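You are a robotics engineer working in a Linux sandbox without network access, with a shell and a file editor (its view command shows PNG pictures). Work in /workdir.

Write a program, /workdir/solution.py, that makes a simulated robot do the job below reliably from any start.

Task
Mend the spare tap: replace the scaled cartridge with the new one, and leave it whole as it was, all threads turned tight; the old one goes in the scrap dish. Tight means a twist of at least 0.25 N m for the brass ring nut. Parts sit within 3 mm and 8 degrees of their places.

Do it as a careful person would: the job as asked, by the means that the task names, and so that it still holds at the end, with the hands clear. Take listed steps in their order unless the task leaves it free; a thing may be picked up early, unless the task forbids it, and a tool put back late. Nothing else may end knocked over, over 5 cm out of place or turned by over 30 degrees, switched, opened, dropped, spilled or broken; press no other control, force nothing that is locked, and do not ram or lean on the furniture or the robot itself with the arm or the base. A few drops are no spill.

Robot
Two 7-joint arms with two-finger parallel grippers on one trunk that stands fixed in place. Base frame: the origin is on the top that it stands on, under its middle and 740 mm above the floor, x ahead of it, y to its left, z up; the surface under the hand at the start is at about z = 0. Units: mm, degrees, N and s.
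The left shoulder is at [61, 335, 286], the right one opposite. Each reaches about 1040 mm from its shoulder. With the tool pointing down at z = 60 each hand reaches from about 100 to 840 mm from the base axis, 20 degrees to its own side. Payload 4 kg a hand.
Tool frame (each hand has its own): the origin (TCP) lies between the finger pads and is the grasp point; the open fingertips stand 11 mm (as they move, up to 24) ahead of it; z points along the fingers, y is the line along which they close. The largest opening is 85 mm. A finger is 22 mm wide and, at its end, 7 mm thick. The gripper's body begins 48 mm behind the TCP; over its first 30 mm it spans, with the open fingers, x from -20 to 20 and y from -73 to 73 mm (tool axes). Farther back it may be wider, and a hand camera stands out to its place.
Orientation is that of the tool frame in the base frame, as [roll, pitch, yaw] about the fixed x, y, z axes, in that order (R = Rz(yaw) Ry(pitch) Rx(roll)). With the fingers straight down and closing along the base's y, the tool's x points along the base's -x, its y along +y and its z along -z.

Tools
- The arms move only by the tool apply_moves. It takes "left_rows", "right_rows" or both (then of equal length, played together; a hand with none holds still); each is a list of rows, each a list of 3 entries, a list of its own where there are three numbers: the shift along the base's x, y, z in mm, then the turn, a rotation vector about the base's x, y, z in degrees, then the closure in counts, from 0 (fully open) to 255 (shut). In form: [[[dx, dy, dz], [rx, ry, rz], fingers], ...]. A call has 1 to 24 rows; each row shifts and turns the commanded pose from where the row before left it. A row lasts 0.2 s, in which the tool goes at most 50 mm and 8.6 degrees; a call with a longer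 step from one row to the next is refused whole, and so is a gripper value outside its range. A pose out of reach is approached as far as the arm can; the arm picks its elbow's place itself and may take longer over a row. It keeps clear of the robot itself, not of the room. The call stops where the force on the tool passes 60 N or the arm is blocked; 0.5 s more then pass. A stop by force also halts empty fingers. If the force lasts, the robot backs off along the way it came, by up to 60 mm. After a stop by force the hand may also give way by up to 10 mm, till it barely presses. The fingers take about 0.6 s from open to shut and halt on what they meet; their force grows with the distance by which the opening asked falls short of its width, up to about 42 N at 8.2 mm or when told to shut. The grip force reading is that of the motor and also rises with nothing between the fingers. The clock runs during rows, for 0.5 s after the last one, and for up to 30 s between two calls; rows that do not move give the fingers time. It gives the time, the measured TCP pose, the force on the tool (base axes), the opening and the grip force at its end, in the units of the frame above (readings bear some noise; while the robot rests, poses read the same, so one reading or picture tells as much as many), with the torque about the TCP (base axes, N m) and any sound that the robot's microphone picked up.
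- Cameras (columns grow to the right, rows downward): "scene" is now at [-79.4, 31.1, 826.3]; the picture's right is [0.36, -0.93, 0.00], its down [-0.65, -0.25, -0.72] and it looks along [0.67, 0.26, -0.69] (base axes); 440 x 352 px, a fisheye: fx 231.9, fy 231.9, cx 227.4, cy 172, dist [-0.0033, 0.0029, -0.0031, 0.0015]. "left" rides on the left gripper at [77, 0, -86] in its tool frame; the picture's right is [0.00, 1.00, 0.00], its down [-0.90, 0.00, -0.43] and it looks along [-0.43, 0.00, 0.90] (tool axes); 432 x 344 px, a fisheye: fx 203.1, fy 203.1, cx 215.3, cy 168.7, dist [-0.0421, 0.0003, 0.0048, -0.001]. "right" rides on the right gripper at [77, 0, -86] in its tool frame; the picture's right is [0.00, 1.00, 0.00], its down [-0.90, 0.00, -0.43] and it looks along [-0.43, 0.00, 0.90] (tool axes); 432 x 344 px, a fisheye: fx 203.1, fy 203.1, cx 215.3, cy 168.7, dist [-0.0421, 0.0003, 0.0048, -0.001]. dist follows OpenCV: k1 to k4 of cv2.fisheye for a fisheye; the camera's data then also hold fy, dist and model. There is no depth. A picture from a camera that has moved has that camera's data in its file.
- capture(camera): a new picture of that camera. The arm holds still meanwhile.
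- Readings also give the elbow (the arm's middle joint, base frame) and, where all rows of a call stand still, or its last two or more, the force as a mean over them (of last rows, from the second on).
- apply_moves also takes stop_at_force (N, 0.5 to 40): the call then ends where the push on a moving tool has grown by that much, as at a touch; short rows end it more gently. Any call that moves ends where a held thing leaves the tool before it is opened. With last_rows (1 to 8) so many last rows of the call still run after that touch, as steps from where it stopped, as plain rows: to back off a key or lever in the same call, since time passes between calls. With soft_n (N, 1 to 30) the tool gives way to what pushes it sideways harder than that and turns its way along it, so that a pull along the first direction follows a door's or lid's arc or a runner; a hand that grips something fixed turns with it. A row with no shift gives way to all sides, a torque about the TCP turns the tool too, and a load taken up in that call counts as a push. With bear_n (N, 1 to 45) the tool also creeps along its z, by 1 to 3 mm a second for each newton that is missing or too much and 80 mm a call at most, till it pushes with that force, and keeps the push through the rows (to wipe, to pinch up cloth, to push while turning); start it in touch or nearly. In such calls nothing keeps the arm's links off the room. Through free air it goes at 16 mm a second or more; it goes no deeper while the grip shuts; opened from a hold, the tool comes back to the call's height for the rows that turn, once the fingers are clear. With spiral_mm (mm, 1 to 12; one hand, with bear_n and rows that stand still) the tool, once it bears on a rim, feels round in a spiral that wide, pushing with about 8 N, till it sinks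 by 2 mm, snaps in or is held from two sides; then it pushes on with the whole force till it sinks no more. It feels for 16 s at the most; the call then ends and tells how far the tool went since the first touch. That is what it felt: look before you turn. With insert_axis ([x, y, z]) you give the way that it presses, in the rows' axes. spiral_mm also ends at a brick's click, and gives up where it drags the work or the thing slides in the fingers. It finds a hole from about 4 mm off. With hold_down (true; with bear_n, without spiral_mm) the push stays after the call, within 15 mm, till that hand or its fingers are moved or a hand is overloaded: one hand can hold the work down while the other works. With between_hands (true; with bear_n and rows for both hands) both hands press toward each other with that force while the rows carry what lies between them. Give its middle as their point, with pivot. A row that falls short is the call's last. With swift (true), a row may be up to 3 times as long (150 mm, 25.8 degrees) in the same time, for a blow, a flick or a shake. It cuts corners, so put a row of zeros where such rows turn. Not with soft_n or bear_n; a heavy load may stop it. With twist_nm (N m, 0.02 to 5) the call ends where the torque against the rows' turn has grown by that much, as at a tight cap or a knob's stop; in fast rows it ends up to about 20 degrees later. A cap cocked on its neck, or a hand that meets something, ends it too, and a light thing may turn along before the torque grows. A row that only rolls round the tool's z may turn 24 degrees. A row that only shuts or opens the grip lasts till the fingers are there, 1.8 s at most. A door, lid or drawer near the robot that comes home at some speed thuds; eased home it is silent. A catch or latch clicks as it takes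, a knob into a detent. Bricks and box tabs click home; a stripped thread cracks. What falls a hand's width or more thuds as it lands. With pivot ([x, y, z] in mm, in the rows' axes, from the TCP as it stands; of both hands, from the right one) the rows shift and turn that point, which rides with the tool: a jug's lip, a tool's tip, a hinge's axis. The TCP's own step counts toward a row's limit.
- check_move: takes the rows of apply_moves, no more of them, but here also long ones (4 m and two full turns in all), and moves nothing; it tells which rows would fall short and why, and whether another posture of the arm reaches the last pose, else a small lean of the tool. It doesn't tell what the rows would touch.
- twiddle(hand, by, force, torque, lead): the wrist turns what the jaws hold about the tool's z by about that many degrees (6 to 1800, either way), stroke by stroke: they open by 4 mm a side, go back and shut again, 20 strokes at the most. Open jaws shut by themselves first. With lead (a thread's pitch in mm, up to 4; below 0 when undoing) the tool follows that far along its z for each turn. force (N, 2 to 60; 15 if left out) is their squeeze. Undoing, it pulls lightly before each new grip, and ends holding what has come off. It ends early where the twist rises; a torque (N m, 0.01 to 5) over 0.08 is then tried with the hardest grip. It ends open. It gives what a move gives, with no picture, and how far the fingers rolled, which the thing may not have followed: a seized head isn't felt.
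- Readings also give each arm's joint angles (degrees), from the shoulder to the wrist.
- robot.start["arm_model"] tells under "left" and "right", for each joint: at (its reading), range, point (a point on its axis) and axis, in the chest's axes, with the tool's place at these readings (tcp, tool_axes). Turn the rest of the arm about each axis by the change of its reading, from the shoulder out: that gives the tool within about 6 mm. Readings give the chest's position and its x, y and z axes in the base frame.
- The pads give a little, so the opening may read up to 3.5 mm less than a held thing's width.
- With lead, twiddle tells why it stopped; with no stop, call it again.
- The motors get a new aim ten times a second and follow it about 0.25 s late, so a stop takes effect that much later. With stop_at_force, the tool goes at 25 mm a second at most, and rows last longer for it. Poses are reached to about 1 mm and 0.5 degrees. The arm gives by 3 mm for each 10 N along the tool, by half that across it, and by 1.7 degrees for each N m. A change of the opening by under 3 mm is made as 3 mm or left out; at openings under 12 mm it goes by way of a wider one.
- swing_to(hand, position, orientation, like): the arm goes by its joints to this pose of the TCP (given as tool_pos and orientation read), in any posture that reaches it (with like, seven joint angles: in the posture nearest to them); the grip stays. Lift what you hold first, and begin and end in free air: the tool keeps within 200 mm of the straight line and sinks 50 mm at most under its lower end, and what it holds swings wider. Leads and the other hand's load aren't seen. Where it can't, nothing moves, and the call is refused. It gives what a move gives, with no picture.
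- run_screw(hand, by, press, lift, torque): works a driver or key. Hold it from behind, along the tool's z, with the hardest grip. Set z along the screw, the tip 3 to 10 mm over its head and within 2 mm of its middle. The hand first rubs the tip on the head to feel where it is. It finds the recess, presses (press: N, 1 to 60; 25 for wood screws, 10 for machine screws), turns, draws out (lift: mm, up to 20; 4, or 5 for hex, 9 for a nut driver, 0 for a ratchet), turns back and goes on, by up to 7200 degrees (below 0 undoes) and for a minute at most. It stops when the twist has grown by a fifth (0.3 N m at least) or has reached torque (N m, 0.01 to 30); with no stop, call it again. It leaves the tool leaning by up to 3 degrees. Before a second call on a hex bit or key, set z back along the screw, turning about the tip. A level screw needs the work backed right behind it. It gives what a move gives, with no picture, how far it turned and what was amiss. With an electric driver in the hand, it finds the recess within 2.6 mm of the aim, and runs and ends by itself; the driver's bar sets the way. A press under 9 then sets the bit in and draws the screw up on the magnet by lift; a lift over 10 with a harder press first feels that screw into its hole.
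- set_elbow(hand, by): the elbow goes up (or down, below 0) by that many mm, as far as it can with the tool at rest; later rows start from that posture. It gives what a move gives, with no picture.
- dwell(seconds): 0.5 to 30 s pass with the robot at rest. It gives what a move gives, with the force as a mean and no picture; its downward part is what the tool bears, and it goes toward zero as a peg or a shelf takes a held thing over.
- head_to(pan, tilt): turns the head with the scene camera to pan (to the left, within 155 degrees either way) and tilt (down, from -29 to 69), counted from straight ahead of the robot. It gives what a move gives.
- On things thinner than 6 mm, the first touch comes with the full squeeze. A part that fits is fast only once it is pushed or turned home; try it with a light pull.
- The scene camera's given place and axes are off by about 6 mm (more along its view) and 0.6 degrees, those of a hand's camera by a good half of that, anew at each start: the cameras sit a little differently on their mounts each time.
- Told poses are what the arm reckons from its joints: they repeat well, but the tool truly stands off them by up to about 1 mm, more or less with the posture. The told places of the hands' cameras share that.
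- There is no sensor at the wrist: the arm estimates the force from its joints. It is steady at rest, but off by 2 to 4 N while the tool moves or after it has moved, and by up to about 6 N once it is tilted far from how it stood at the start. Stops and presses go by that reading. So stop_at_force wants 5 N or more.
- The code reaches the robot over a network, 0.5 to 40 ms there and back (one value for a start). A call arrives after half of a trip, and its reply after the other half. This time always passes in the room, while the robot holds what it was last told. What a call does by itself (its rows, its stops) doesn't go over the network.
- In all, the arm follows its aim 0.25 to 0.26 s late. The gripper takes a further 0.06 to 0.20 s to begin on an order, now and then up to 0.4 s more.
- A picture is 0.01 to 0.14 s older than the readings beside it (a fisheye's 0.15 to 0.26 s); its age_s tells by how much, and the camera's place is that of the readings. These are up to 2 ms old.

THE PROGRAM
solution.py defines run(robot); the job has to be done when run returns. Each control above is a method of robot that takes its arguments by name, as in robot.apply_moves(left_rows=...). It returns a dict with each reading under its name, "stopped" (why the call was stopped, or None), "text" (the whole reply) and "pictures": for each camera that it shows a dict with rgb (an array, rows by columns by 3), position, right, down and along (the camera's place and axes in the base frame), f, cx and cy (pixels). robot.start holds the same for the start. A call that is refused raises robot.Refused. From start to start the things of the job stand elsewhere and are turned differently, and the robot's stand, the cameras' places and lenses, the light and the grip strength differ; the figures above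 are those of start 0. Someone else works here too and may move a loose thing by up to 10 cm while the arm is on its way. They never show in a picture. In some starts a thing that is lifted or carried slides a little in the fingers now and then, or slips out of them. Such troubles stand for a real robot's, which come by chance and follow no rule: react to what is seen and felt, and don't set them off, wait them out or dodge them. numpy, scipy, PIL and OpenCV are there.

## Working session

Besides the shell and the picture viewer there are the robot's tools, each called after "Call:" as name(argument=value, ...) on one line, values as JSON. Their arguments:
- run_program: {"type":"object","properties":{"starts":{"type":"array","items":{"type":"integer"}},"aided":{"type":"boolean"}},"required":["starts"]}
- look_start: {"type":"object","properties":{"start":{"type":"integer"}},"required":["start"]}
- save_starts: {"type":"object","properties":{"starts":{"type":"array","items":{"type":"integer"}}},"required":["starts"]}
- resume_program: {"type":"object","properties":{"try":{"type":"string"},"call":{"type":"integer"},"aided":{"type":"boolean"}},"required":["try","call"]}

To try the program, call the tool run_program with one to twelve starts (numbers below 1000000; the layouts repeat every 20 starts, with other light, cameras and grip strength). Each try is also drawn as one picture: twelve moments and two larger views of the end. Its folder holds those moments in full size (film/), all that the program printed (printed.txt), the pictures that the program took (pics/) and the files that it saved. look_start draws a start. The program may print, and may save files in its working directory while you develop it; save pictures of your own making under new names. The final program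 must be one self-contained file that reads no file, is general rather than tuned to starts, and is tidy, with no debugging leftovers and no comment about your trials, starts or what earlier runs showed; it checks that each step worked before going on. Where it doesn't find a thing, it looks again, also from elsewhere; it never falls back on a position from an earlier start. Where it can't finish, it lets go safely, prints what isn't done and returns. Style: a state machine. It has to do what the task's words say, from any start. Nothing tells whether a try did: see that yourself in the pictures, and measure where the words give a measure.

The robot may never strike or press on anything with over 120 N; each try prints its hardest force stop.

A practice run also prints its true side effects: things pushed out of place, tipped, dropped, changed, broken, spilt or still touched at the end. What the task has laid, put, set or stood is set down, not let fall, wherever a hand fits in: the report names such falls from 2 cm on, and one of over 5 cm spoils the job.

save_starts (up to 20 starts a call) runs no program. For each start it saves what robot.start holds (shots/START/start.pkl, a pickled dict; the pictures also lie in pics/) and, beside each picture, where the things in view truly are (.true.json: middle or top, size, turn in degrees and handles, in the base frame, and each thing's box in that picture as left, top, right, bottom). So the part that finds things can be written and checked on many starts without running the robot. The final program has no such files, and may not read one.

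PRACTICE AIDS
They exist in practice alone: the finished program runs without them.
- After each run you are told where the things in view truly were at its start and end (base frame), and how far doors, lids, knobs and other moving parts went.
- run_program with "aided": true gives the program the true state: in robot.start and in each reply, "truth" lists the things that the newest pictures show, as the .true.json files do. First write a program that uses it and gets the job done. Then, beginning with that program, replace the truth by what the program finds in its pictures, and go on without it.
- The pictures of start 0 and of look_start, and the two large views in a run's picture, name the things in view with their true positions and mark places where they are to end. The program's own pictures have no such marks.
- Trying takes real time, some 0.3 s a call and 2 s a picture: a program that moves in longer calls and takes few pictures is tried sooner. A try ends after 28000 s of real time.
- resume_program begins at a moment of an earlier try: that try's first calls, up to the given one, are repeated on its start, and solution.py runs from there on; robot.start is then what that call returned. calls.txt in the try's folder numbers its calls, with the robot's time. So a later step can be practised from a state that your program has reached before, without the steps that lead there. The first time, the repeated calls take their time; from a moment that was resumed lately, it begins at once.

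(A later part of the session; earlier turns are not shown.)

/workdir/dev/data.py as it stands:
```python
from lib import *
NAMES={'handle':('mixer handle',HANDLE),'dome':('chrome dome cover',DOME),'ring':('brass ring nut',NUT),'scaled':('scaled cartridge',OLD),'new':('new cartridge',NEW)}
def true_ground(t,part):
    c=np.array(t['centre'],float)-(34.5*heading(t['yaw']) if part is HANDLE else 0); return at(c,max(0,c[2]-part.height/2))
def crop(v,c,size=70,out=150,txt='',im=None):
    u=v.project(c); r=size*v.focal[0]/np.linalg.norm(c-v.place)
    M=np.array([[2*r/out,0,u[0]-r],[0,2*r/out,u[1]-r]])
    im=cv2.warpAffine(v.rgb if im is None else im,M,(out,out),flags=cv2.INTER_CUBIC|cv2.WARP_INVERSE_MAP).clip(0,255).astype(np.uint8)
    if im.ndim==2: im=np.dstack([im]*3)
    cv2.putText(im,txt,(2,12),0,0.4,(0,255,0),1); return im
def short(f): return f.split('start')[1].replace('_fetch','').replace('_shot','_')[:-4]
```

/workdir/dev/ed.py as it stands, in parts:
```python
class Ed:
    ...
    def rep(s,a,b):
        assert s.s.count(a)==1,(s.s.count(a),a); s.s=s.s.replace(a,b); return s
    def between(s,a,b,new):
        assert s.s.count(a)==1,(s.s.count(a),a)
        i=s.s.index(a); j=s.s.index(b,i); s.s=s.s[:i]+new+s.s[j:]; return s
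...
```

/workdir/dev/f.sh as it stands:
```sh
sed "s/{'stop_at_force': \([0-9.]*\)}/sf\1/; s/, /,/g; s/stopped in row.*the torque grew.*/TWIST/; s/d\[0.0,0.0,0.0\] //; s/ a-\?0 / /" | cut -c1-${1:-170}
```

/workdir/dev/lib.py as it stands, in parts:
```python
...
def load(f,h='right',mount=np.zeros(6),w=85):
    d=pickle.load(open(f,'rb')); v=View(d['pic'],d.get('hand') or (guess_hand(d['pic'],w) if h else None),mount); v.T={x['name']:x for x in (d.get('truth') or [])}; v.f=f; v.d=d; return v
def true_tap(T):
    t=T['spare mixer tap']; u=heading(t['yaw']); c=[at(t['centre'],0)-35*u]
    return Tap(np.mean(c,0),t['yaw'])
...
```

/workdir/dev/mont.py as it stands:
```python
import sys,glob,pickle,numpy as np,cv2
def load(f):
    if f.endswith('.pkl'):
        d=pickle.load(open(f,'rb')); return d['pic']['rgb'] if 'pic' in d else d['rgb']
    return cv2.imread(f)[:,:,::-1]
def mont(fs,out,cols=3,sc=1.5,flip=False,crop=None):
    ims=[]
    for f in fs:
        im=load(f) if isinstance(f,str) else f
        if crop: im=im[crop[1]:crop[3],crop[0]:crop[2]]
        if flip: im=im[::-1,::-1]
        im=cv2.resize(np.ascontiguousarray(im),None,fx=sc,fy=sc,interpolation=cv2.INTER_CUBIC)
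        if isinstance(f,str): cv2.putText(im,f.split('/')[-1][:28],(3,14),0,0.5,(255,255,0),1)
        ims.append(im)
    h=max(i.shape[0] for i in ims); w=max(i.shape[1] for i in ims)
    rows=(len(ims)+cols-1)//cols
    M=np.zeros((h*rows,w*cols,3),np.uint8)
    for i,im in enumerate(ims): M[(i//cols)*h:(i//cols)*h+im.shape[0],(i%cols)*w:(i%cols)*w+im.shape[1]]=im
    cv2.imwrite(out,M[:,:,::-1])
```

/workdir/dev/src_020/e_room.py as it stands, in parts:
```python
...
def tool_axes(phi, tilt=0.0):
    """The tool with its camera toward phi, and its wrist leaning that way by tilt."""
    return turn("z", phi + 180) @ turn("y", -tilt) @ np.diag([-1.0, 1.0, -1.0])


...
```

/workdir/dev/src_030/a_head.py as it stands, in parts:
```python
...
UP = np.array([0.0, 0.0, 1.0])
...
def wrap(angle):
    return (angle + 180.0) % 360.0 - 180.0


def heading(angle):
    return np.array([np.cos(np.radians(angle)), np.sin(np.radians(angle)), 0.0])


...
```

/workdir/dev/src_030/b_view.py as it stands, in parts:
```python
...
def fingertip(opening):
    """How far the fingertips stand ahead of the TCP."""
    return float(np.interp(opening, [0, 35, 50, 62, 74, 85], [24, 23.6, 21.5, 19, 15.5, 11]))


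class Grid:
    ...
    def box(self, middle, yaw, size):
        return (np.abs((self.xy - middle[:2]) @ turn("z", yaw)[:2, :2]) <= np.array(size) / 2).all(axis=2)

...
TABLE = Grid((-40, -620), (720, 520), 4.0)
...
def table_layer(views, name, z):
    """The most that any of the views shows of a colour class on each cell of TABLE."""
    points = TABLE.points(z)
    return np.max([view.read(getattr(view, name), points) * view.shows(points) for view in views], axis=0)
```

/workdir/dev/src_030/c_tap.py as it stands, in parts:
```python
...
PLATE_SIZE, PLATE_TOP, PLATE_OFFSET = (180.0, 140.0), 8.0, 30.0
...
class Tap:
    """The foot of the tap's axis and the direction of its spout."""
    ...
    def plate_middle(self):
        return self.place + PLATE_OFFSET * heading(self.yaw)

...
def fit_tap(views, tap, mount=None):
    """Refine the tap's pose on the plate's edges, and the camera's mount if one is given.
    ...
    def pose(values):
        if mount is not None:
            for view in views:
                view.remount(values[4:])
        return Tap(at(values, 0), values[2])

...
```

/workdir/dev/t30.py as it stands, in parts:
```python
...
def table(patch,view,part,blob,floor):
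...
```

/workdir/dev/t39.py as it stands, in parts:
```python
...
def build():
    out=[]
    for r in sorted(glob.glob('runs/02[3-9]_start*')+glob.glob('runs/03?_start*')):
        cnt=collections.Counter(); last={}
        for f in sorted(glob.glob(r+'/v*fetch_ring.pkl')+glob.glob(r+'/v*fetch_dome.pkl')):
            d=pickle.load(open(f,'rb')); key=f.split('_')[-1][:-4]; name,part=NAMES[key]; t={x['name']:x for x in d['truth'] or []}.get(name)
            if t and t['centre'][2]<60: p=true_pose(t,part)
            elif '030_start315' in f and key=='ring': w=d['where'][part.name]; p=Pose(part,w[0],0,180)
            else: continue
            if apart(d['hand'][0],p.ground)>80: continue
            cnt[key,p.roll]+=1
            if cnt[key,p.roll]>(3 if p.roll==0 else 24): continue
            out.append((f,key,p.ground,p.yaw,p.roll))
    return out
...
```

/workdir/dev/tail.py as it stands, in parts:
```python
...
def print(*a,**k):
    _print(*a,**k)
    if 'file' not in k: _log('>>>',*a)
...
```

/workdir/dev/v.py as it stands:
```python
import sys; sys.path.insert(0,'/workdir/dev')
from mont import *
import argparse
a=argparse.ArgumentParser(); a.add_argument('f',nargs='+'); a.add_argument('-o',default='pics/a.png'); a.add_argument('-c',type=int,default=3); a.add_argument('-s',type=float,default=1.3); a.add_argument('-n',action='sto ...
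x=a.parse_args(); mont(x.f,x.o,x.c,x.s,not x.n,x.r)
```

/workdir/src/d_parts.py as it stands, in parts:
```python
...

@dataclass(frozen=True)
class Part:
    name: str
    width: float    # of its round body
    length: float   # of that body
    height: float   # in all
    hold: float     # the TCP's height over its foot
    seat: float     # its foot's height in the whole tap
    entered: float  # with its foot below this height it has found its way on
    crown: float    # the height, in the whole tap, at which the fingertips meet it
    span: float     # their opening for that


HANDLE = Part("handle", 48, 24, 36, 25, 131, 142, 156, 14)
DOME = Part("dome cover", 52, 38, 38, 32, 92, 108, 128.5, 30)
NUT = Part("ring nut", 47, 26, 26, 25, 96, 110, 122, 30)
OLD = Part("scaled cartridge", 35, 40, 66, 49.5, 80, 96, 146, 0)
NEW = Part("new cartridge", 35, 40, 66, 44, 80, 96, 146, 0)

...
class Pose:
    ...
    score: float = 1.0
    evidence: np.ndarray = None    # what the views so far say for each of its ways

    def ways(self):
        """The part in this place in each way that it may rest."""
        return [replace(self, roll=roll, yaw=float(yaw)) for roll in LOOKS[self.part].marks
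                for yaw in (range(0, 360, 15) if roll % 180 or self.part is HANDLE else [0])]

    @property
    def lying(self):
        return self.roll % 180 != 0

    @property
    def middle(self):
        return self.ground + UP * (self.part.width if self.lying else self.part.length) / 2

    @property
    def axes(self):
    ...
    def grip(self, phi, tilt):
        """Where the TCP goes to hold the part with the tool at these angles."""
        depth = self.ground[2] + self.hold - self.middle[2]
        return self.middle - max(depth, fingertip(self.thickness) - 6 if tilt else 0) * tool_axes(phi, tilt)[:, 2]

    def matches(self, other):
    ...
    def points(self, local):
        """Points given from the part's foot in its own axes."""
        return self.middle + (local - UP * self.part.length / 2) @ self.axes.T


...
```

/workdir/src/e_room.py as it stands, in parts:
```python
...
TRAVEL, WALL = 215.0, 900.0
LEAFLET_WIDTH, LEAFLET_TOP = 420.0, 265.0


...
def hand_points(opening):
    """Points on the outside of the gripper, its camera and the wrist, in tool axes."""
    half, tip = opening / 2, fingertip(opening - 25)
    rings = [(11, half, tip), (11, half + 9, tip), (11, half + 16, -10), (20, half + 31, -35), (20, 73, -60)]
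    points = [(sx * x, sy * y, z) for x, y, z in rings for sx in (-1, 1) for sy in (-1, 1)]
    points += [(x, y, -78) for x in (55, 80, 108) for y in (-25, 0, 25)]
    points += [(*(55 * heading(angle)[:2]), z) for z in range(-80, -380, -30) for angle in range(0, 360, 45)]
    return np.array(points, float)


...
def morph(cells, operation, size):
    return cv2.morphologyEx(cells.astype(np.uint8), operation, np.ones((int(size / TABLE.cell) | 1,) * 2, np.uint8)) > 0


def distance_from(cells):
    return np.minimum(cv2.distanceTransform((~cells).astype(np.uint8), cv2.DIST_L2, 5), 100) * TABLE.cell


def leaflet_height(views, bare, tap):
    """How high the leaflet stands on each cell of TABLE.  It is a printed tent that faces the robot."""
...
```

```bash
cd /workdir && export PYTHONPATH=dev:$PYTHONPATH && rm -f pics/a.png; ls runs/031_start315/*ring*.pkl | sed 's/.*\/v//;s/_ring.pkl//' | tr '\n' ' '; echo; ls runs/031_start333/*scaled*.pkl | sed 's/.*\/v//;s/_scaled.pkl//' | tr '\n' ' '; echo;  L=runs/031_start315/log.txt; n=$(grep -n "park (ring nut): the part slipped" $L | head -1 | cut -d: -f1); sed -n "$((n-2)),$((n+22))p" $L | bash dev/f.sh 190; echo; L=runs/031_start333/log.txt; n=$(grep -n "scrap (scaled cartridge): the part slipped" $L | head -1 | cut -d: -f1); sed -n "$((n-2)),$((n+32))p" $L | bash dev/f.sh 190
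```

```text
113_take_off 115_take_off 117_take_off 173_search 177_fetch 179_fetch 187_fetch 189_fetch 197_fetch 199_fetch 207_fetch 209_fetch 217_fetch 219_fetch 229_search 234_fetch 320_fetch 322_fetch 330_fetch 332_fetch 340_fetch 342_fetch 350_fetch 352_fetch 360_fetch 362_fetch 370_search 372_search 375_search 377_search 382_fetch 384_fetch 392_fetch 394_fetch 402_fetch 404_fetch 412_fetch 414_fetch 422_fetch 424_fetch 434_search 437_search 439_search 441_search 445_fetch 452_fetch 461_fetch 463_fetch 471_fetch 473_fetch 481_fetch 483_fetch 491_fetch 493_fetch 501_fetch 503_fetch 513_search 516_search 518_search 520_search 525_fetch 527_fetch 535_fetch 540_fetch 549_search 551_search 553_search 556_search 563_fetch 565_fetch 573_fetch 580_fetch 585_fetch 590_fetch 592_fetch 594_fetch 597_fetch 605_search 608_search 610_search 612_search 616_fetch 618_fetch 622_search 624_search 626_search 628_search 633_fetch 635_fetch 643_fetch 645_fetch 653_fetch 655_fetch 663_fetch 665_fetch 674_fetch 676_fetch 686_search 689_search 691_search 693_search 699_fetch 701_fetch 707_fetch 713_fetch 719_fetch 721_fetch 
176_take_off 178_take_off 180_take_off 190_search 195_fetch 197_fetch 205_fetch 207_fetch 215_fetch 217_fetch 225_fetch 227_fetch 235_fetch 237_fetch 247_search 251_fetch 253_fetch 261_fetch 263_fetch 271_fetch 273_fetch 281_fetch 283_fetch 291_fetch 293_fetch 301_search 304_search 306_search 308_search 312_fetch 314_fetch 322_fetch 324_fetch 332_fetch 334_fetch 342_fetch 344_fetch 352_fetch 354_fetch 364_search 367_search 369_search 371_search 377_fetch 379_fetch 389_fetch 391_fetch 401_fetch 403_fetch 413_fetch 415_fetch 425_fetch 427_fetch 437_search 440_search 442_search 444_search 447_pick_off 449_pick_off 472_search 475_search 477_search 479_search 485_fetch 487_fetch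 492_search 495_search 497_search 499_search 505_search 508_search 510_search 512_search 516_search 518_search 520_search 522_search 527_search 530_search 532_search 534_search 
>>> INJECTED SLIP
169 302 park:ring d[0,0,0] g255  p [263.0,-8.4,214.9] F [0.3,0.7,-2.0] Tz 0.16 w 0.0 j [57,16,0,68]  
>>> park (ring nut): the part slipped out of the fingers
170 303 recover:ring g207  p [263.0,-8.4,214.8] F [0.3,0.7,-2.0] Tz 0.16 w 15.9 j [57,16,0,68]  
171 304 search:ring g0  p [263.0,-8.4,214.8] F [0.2,0.7,-2.0] Tz 0.15 w 85.2 j [57,16,0,68]  
172 306 search:ring d[-13.0,8.4,135.2] a44 g0  p [250.0,0.3,349.6] F [1.2,0.5,-0.9] Tz 0.11 w 85.2 j [53,10,-9,108]  
   TRUE ring nut [266.0,-14.0,25.0] yaw 17.0 tilt 0
   FOUND ring nut [([266.8,-14.6,8.0],0,0,0.74),([268.9,-15.0,8.0],90,90,0.5),([310.9,-93.5,0.0],2,90,0.08)] 0.8s
175 308 fetch:ring g24  p [250.0,0.3,349.3] F [1.2,0.5,-0.8] Tz 0.11 w 77.1 j [53,10,-9,108]  
176 313 fetch:ring d[16.8,-14.9,-134.3] a-113 g24  p [268.2,-14.6,215.5] F [-0.1,-0.1,-1.5] Tz 0.29 w 77.1 j [65,15,11,4]  
   TRUE ring nut [266.0,-14.0,25.0] yaw 17.0 tilt 0
   FOUND ring nut [([265.5,-14.6,8.0],0,0,0.98),([264.3,-16.5,8.0],0,180,0.74),([266.4,-13.7,8.0],153,90,0.52)] 0.8s
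178 315 fetch:ring d[-2.7,-0.0,-136.5] g24  p [264.9,-15.0,78.4] F [0.8,1.0,-1.7] Tz 0.28 w 77.1 j [62,29,7,7]  
   TRUE ring nut [266.0,-14.0,25.0] yaw 17.0 tilt 0
   FOUND ring nut [([264.9,-15.8,8.0],0,0,0.99),([264.5,-16.0,8.0],0,0,0.99),([299.3,89.4,8.0],130,90,0.4)] 1.0s
180 318 fetch:ring d[0.0,-0.8,0.0] g24  p [264.9,-14.9,78.7] F [0.8,1.0,-1.7] Tz 0.28 w 77.1 j [62,29,7,7]  
181 319 fetch:ring d[0.0,0.0,-45.7] g24 sf7.0 p [265.9,-14.8,74.5] F [1.1,-0.7,0.8] Tz 0.14 w 77.1 j [62,30,7,7] STOP 
182 320 fetch:ring d[0.0,0.0,-41.5] g24 sf7.0 p [264.8,-14.6,74.4] F [2.4,-1.0,-0.2] Tz 0.16 w 77.1 j [61,30,6,8] STOP 
183 322 fetch:ring d[0.0,0.0,140.6] g24  p [264.7,-15.7,214.9] F [1.1,-0.5,-2.4] Tz 0.12 w 77.1 j [63,15,8,3]  
185 322 fetch:ring g24  p [265.0,-15.5,214.1] F [1.1,-0.5,-2.4] Tz 0.14 w 77.1 j [63,15,8,3]  
186 324 fetch:ring d[-0.1,-0.3,0.9] g24  p [265.1,-15.4,215.0] F [0.8,-1.1,-2.2] Tz 0.12 w 77.1 j [63,15,8,3]  
   TRUE ring nut [266.0,-14.0,25.0] yaw 17.0 tilt 0
   FOUND ring nut [([265.5,-14.6,8.0],0,0,0.98),([266.3,-12.6,8.0],161,90,0.51),([265.9,-14.0,8.0],144,90,0.5)] 0.8s
188 326 fetch:ring d[0.4,0.8,-136.0] g24  p [265.7,-14.8,79.0] F [0.5,-0.4,-1.0] Tz 0.25 w 77.1 j [62,29,7,7]  
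   TRUE ring nut [266.0,-14.0,25.0] yaw 17.0 tilt 0

>>> INJECTED SLIP
186 302 scrap:scaled d[0,0,0] g255  p [281.3,-134.8,214.8] F [0.2,1.8,0.9] Tz -0.15 w 0.0 j [55,5,16,-4]  
>>> scrap (scaled cartridge): the part slipped out of the fingers
187 303 recover:scaled g207  p [281.3,-134.8,214.7] F [0.1,1.8,0.8] Tz -0.16 w 16.0 j [55,5,16,-4]  
188 304 search:scaled g0  p [281.3,-134.8,214.7] F [0.0,1.7,0.8] Tz -0.16 w 84.8 j [55,5,16,-4]  
189 308 search:scaled d[48.7,-95.2,135.3] a86 g0  p [330.0,-229.9,350.4] F [-1.9,0.8,-0.8] Tz -0.03 w 85.1 j [45,-4,23,98]  
   TRUE scaled cartridge [336.0,-172.0,17.0] yaw -121.0 tilt 90
   FOUND scaled cartridge [([323.8,-165.5,0.0],58,90,0.68),([333.9,-169.5,0.0],-105,90,0.53),([131.2,-495.4,8.0],0,0,0.03)] 1.2s
192 310 fetch:scaled g60  p [330.0,-229.9,350.3] F [-1.9,0.9,-0.9] Tz -0.03 w 65.2 j [45,-4,23,98]  
193 313 fetch:scaled d[-4.1,42.9,-90.2] a-102 g60  p [326.5,-186.4,260.4] F [-1.6,0.2,0.4] Tz 0.05 w 64.8 j [44,2,16,-8]  
194 316 fetch:scaled d[-2.1,21.5,-45.1] a-51 g60  p [324.4,-165.0,216.0] F [-1.4,-0.7,1.0] Tz 0.01 w 65.2 j [47,7,17,-61]  
   TRUE scaled cartridge [336.0,-172.0,17.0] yaw -121.0 tilt 90
   FOUND scaled cartridge [([325.1,-167.5,0.0],59,90,0.81),([325.7,-167.4,0.0],60,90,0.81)] 0.7s
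196 318 fetch:scaled d[0.7,-2.5,-136.0] a1 g60  p [324.9,-167.2,79.9] F [-0.4,-0.7,2.2] Tz 0.05 w 65.2 j [42,24,13,-52]  
   TRUE scaled cartridge [336.0,-172.0,17.0] yaw -121.0 tilt 90
   FOUND scaled cartridge [([326.6,-167.3,0.0],59,90,0.81),([326.9,-166.9,0.0],60,90,0.81)] 0.8s
198 320 fetch:scaled d[1.7,-0.1,0.0] g60  p [327.1,-167.5,80.1] F [-1.7,0.3,0.2] Tz 0.02 w 65.2 j [40,24,12,-50]  
199 323 fetch:scaled d[0.0,0.0,-52.6] g60 sf7.0 p [326.7,-167.1,42.6] F [-1.9,0.1,3.1] Tz 0.04 w 65.2 j [38,30,9,-48] STOP 
200 324 fetch:scaled d[0.0,0.0,-15.1] g60 sf7.0 p [326.8,-167.1,42.4] F [-1.6,1.2,3.7] Tz 0.05 w 65.2 j [38,30,9,-48] STOP 
201 326 fetch:scaled d[0.0,0.0,172.6] g60  p [326.4,-167.5,215.8] F [-0.3,1.0,-1.7] Tz 0.03 w 65.2 j [46,7,16,-60]  
203 327 fetch:scaled g60  p [326.3,-167.3,215.0] F [-0.3,0.8,-1.5] Tz 0.08 w 65.2 j [46,7,16,-59]  
204 328 fetch:scaled d[0.3,-0.0,0.0] g60  p [327.5,-167.5,215.3] F [-1.4,0.6,-1.2] Tz 0.12 w 65.2 j [46,7,16,-59]  
   TRUE scaled cartridge [336.0,-172.0,17.0] yaw -121.0 tilt 90
   FOUND scaled cartridge [([326.7,-167.3,0.0],59,90,0.84),([327.8,-166.7,0.0],58,90,0.83)] 0.7s
206 330 fetch:scaled d[-0.8,0.2,-135.3] g60  p [326.3,-167.4,79.4] F [-0.1,-0.2,1.2] Tz 0.1 w 65.2 j [40,24,12,-51]  
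   TRUE scaled cartridge [336.0,-172.0,17.0] yaw -121.0 tilt 90
   FOUND scaled cartridge [([326.7,-166.1,0.0],58,90,0.83),([327.3,-166.4,0.0],58,90,0.83),([335.1,-185.8,0.0],166,90,0.25)] 1.1s
208 333 fetch:scaled d[0.4,1.3,0.0] a-1 g60  p [326.5,-166.4,79.5] F [-2.4,-0.3,1.9] Tz 0.09 w 65.2 j [41,24,12,-52]  
209 335 fetch:scaled d[0.0,0.0,-52.0] g60 sf7.0 p [326.8,-165.6,42.4] F [-1.7,-1.0,4.4] Tz -0.07 w 65.2 j [38,30,9,-50] STOP 
210 336 fetch:scaled d[0.0,0.0,-14.9] g60 sf7.0 p [326.9,-165.6,42.3] F [-0.6,0.3,3.3] Tz 0.02 w 65.2 j [38,30,9,-50] STOP 
211 338 fetch:scaled d[0.0,0.0,172.7] g60  p [326.1,-166.6,214.7] F [-0.7,-1.8,0.0] Tz -0.15 w 65.2 j [46,7,16,-60]  
213 339 fetch:scaled g60  p [326.4,-166.8,214.4] F [-1.0,-1.5,0.6] Tz -0.15 w 65.2 j [46,7,16,-60]  
214 340 fetch:scaled d[0.3,0.7,0.6] g60  p [326.7,-165.6,215.6] F [-0.2,-1.6,-0.4] Tz -0.13 w 65.2 j [46,7,16,-61]  
   TRUE scaled cartridge [336.0,-172.0,17.0] yaw -121.0 tilt 90
   FOUND scaled cartridge [([327.0,-168.3,0.0],61,90,0.83),([326.7,-168.6,0.0],61,90,0.83)] 0.7s
```

```bash
cd /workdir && export PYTHONPATH=dev:$PYTHONPATH && rm -f pics/a.png; python3 dev/v.py runs/031_start315/v177* runs/031_start315/v179* runs/031_start336/v083* runs/031_start336/v438* runs/031_start333/v195* runs/031_start333/v197* -c 3 -s 1.15; for s in 315 333 336; do grep -E "FOUND|>>>|sf7" runs/031_start$s/log.txt | grep -A300 -m1 -E "fetch.*(get round|was stopped)" | grep -E "sf7|>>>" | bash dev/f.sh 120 | awk '{print $1,$3,$4,$5,$6,$7,$8,$9,$NF}' | head -40; done
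```

```text
>>> (ring nut): the fingers cannot get round it
>>> (ring nut): the arm was stopped: stopped N
>>> SLIP       SLIP
>>> (scaled cartridge): the part slipped out of fingers
>>> (ring nut): the fingers cannot get round it
>>> (ring nut): the fingers cannot get round it
>>> (ring nut): the arm was stopped: stopped N
>>> (ring nut): the arm cannot reach its aim
>>> (ring nut): the arm was stopped: stopped 61
>>> (ring nut): the fingers cannot get round it
>>> (ring nut): it is out of reach reach
>>> (ring nut): the fingers did not close it
>>> (ring nut): it is not where it was
>>> (ring nut): the fingers cannot get round it
>>> (ring nut): it is not where it was
>>> done: the handle is on the table. table.
>>> done: the dome cover is on the table.
>>> done: the ring nut is not found. found.
>>> 1652 calls 723     723
>>> (scaled cartridge): the fingers cannot get round it
>>> (scaled cartridge): the fingers cannot get round it
>>> (scaled cartridge): the fingers cannot get round it
>>> (scaled cartridge): the fingers cannot get round it
>>> (scaled cartridge): it is not on the tap
>>> (scaled cartridge): it is not where it was
>>> (scaled cartridge): it is not to be seen
>>> (scaled cartridge): it is not to be seen
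>>> (scaled cartridge): it is not to be seen
>>> (scaled cartridge): it is not to be seen
>>> done: the handle is on the table. table.
>>> done: the dome cover is on the table.
>>> done: the ring nut is on the table.
>>> done: the scaled cartridge is not found. found.
>>> done: the new cartridge is on the table.
>>> 1202 calls 536     536
>>> (dome cover): the arm was stopped: stopped 76
>>> SLIP       SLIP
>>> (ring nut): the part slipped out of fingers
>>> SLIP       SLIP
>>> (ring nut): the part slipped out of fingers
>>> (dome cover): the arm was stopped: stopped 61
>>> (dome cover): the arm was stopped: stopped 60
>>> (dome cover): the arm was stopped: stopped 74
>>> (dome cover): the arm was stopped: stopped 72
>>> (dome cover): the arm was stopped: stopped 73
>>> (dome cover): the arm was stopped: stopped 73
>>> (dome cover): the arm was stopped: stopped 63
>>> (dome cover): the arm was stopped: stopped 65
>>> (dome cover): the fingers cannot get round it
>>> (dome cover): the fingers cannot get round it
>>> (dome cover): the fingers did not close it
>>> done: the handle is on the table. table.
>>> done: the dome cover is not found. found.
>>> 1510 calls 586     586
```

View /workdir/pics/a.png

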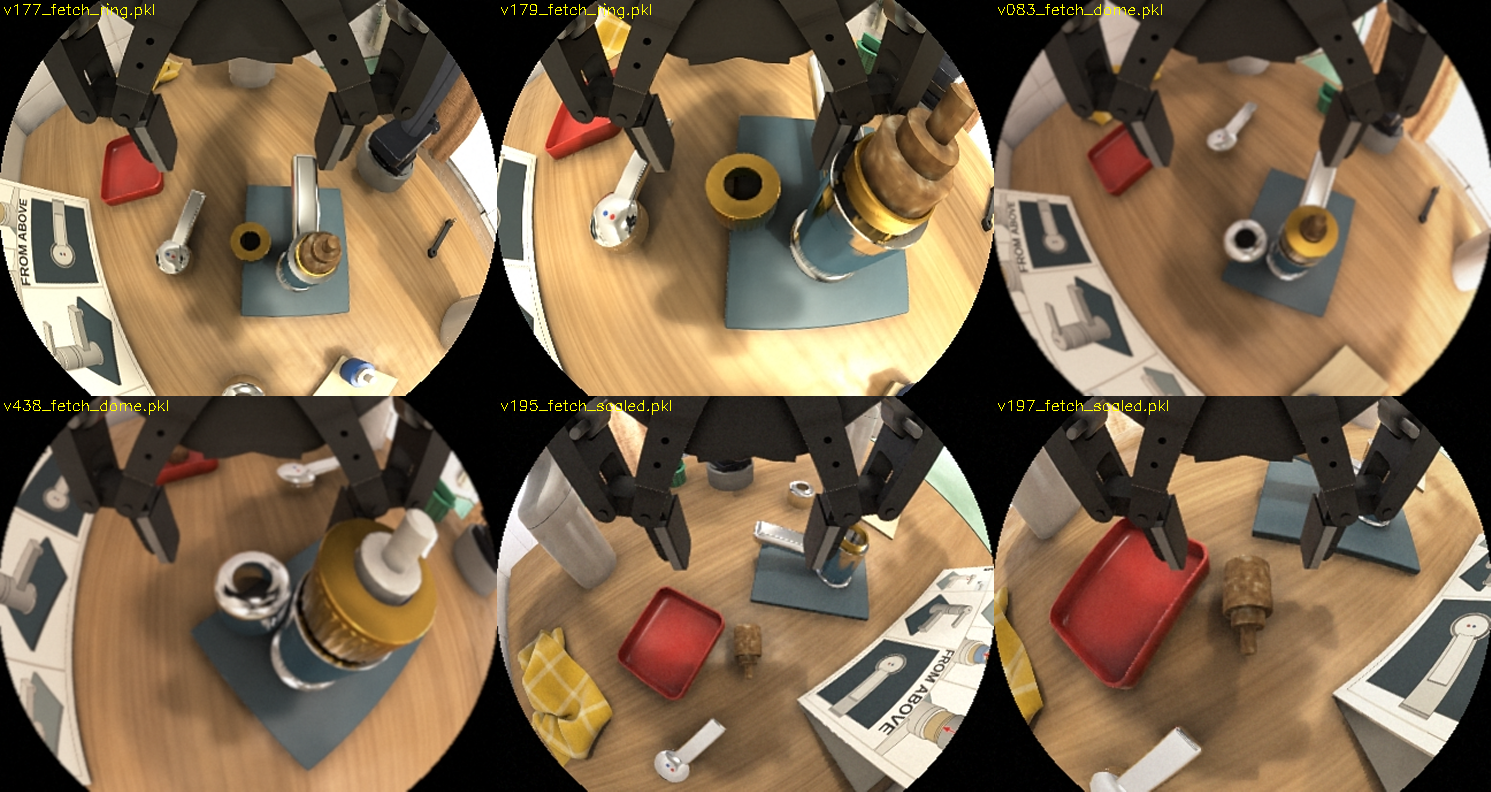

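```bash
cd /workdir && export PYTHONPATH=dev:$PYTHONPATH && cat > dev/t41.py <<'E'
from t11 import *
import lib
lib.PLATE_TOP=float(sys.argv[1]); RES=[]
_ls=lib.least_squares
def ls(*a,**k):
    r=_ls(*a,**k); RES.append((r.cost/len(r.fun),r.x[3])); return r
lib.least_squares=ls
C=[];E=[];M=[]
for r in sorted(glob.glob('runs/030_start*')+glob.glob('runs/028_start*')):
    V=[load(f) for f in sorted(glob.glob(r+'/v*calib*.pkl'))[-5:]]
    T=[v.T for v in V if 'chrome dome cover' in v.T and 'spare mixer tap' in v.T]
    if not T: continue
    T=T[0]; tt=true_tap(T); tt.place[:2]=(tt.place[:2]+T['chrome dome cover']['centre'][:2])/2
    tap,mount=fit_tap(V,Tap(tt.place+[2,-2,0],tt.yaw+1),np.zeros(6)); C.append([*RES[-1],*(tap.place-tt.place)[:2]]); M.append(mount)
    for f in sorted(glob.glob(r+'/v*take_off_handle*.pkl')+glob.glob(r+'/v*offer*.pkl')+glob.glob(r+'/v*press*.pkl')):
        v=load(f,mount=mount)
        if 'spare mixer tap' not in v.T: continue
        t=true_tap(v.T); q,_=fit_tap([v],t)
        E.append([*RES[-1],*(q.place-t.place)[:2],wrap(q.yaw-t.yaw),(q.place-t.place)@heading(t.yaw)] if q else [np.nan]*6)
np.set_printoptions(precision=3)
print(lib.PLATE_TOP,'calib',np.mean(C,0),np.std(C,0),'mount',np.mean(M,0),np.std(M,0)); print('  near',len(E),np.isnan(E)[:,0].sum(),np.nanmean(E,0),np.nanstd(E,0))
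E
(python3 dev/t41.py 8 > dev/o0.txt & python3 dev/t41.py 12 > dev/o1.txt; wait); cat dev/o0.txt dev/o1.txt; grep -n PLATE_TOP src/*.py
```

```text
8.0 calib [ 0.013  0.058 -0.047 -0.247] [0.003 0.078 0.86  1.006] mount [ 0.376 -0.26   0.436  0.112 -0.207 -0.177] [1.825 1.964 3.771 0.249 0.256 0.442]
  near 360 0 [ 0.01   0.02  -0.082 -0.334 -0.279  0.193] [0.004 0.126 0.866 0.937 0.597 0.941]
12.0 calib [ 0.013  0.049 -0.043 -0.258] [0.003 0.072 0.854 1.004] mount [ 0.413  1.297 -3.175  0.132 -0.207 -0.159] [1.86  2.02  3.832 0.254 0.268 0.455]
  near 360 0 [ 0.01   0.012 -0.071 -0.485 -0.264  0.377] [0.005 0.116 0.834 0.924 0.621 0.91 ]
src/c_tap.py:4:PLATE_SIZE, PLATE_TOP, PLATE_OFFSET = (180.0, 140.0), 8.0, 30.0
src/c_tap.py:26:        return points + np.where(facing, 0.0, PLATE_TOP)[:, None] * UP, normals
src/c_tap.py:47:    score, middle, yaw = find_rectangle(table_layer(views, "teal", PLATE_TOP), table_layer(views, "wood", 0), PLATE_SIZE, 8.0)
src/e_room.py:82:        self.floor = PLATE_TOP * (morph(morph(~self.bare, cv2.MORPH_OPEN, 64), cv2.MORPH_DILATE, 24) & ~self.bare)
src/e_room.py:104:        self.add_box(tap.plate_middle(), tap.yaw, PLATE_SIZE, PLATE_TOP)
```

```bash
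cd /workdir && export PYTHONPATH=dev:$PYTHONPATH && cp -r src dev/src_031 && python3 - <<'E'
import sys; sys.path.insert(0,'dev')
from ed import Ed
with Ed('src/c_tap.py') as e:
    e.rep("PLATE_SIZE, PLATE_TOP, PLATE_OFFSET = (180.0, 140.0), 8.0, 30.0\n","PLATE_SIZE, PLATE_EDGE, PLATE_TOP, PLATE_OFFSET = (180.0, 140.0), 8.0, 12.0, 30.0\n")
    e.rep("np.where(facing, 0.0, PLATE_TOP)","np.where(facing, 0.0, PLATE_EDGE)")
    e.rep('table_layer(views, "teal", PLATE_TOP)','table_layer(views, "teal", PLATE_EDGE)')
with Ed('src/d_parts.py') as e:
    e.between('''    @property
    def thickness(self):''','''    @property
    def hold(self):''','''    def endwise(self, phi):
        """Whether jaws at this phi close along the axis of a lying part."""
        return self.lying and abs(heading(phi) @ heading(self.yaw)) > 0.7

    def thickness(self, phi):
        """What the jaws close on."""
        return self.part.width if not self.endwise(phi) else self.part.length if self.part is HANDLE else self.part.height

''')
    e.rep('''        depth = self.ground[2] + self.hold - self.middle[2]
        return self.middle - max(depth, fingertip(self.thickness) - 6 if tilt else 0) * tool_axes(phi, tilt)[:, 2]
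''','''        thickness = self.thickness(phi)
        middle = self.points(UP * thickness / 2) if self.endwise(phi) else self.middle
        depth = self.ground[2] + self.hold - self.middle[2]
        return middle - max(depth, fingertip(thickness) - 6 if tilt else 0) * tool_axes(phi, tilt)[:, 2]
''')
    e.rep('''@dataclass
class Dish:''','''@dataclass
class Grip:
    """A way to take a part from the table."""
    phi: float
    tilt: float = 0.0
    slack: float = 30.0     # by how much the jaws open wider than the part
    second: float = None    # the roll to a second grip that centres the part; None for a makeshift grip

    def opening(self, pose):
        return min(pose.thickness(self.phi) + self.slack, 85.0)

    def likeness(self, other):
        steps = [wrap(2 * (self.phi - other.phi)) / 60, (self.tilt - other.tilt) / 30, (self.slack - other.slack) / 20]
        return float(np.exp(-np.sum(np.square(steps))))


@dataclass
class Dish:''')
with Ed('src/e_room.py') as e:
    e.rep("LEAFLET_WIDTH, LEAFLET_TOP = 420.0, 265.0\n","LEAFLET_WIDTH, LEAFLET_TOP, BOARD_TOP = 420.0, 265.0, 8.0\n")
    e.rep("""        self.floor = PLATE_TOP * (morph(morph(~self.bare, cv2.MORPH_OPEN, 64), cv2.MORPH_DILATE, 24) & ~self.bare)
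""","""        self.floor = BOARD_TOP * (morph(morph(~self.bare, cv2.MORPH_OPEN, 64), cv2.MORPH_DILATE, 24) & ~self.bare)
        self.floor[TABLE.box(tap.plate_middle(), tap.yaw, PLATE_SIZE)] = PLATE_TOP
""")
    e.rep('''def distance_from(cells):
    return np.minimum(cv2.distanceTransform((~cells).astype(np.uint8), cv2.DIST_L2, 5), 100) * TABLE.cell
''','''def distance_from(cells):
    """How far each cell is from these; below zero inside them."""
    outside, inside = (cv2.distanceTransform(side.astype(np.uint8), cv2.DIST_L2, 5) for side in (~cells, cells))
    return np.clip(outside - inside, -100, 100) * TABLE.cell
''')
    e.rep("""    points += [(x, y, -78) for x in (55, 80, 108)""","""    points += [(x, y, -50) for x in (-20, 20) for y in (-36, 0, 36)]
    points += [(x, y, -78) for x in (55, 80, 108)""")
E
sed -n 92,135p src/e_room.py; grep -n "thickness\|\.opening" src/g_job.py
```

```text
class Room:
    """How high things stand on the table, and how far the hand keeps from them."""

    LEVELS = np.array([0.0, 12.0, 22.0, 45.0, 75.0, 110.0, 150.0, 200.0, 270.0])

    def __init__(self, table, tap, dish, poses):
        self.height = np.maximum(table.height, 20.0 * ~table.bare)
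        for pose in poses:
            part = pose.part
            self.add_box(pose.points(UP * part.height / 2), pose.yaw,
                         (part.width, part.height if pose.lying else part.width), max(part.height, part.width) + 8)
            if part is HANDLE:
                self.add_box(pose.ground + LEVER_LENGTH / 2 * heading(pose.yaw), pose.yaw, (LEVER_LENGTH, 24), 36)
        self.tap, self.screens = tap, self.height.copy()
        self.add_box(tap.plate_middle(), tap.yaw, PLATE_SIZE, PLATE_TOP)
        self.add_box(tap.place + 70 * heading(tap.yaw), tap.yaw, (140, 38), 98)
        self.add_box(tap.place, tap.yaw, (58, 58), 148)
        self.add_box(dish.place, dish.yaw, DISH_SIZE, DISH_RIM)
        self.gaps = np.dstack([distance_from(self.height > level) for level in self.LEVELS])

    def add_box(self, middle, yaw, size, height):
        inside = TABLE.box(middle, yaw, size)
        self.height[inside] = np.maximum(self.height[inside], height)

    def hidden_from(self, eye, clear=None):
        """The cells of TABLE on which something stands between this eye and a loose part.

        Round a place known to be clear, only the tap counts.
        """
        points = TABLE.points(Patch.LEVEL)
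        hidden = np.zeros(points.shape[:2], bool)
        for z in np.arange(36.0, min(eye[2] - 20, 270), 10.0):
            hidden |= self.screens[TABLE.index(points + (eye - points) * (z - Patch.LEVEL) / (eye[2] - Patch.LEVEL))] >= z
        if clear is not None:
            hidden &= ~TABLE.disc(clear, 30)
        return hidden | self.tap.hides(eye, points)

    def gap(self, points):
        """The least level distance of these points from what stands as high as they do."""
        level = np.maximum(np.searchsorted(self.LEVELS, points[..., 2]) - 1, 0)
        return self.gaps[(*TABLE.index(points), level)].min(axis=-1)

202:            hand.open(planned.opening)
220:        gripped = hand.grip(pose.thickness, 35 if part is OLD else 2.2)
270:        if helper.opening < 4:
362:        if not hand.loaded and self.helper.closure == 255 and self.helper.opening > 4:
370:        hand.open(min(hand.opening + 16, 85))
380:                if hand.closure == 255 and hand.opening > 4:
551:        hand.open(hand.opening + 16)
571:            gap = room.hand_gap(pose.grip(phi, tilt), phi, tilt, pose.opening)
```

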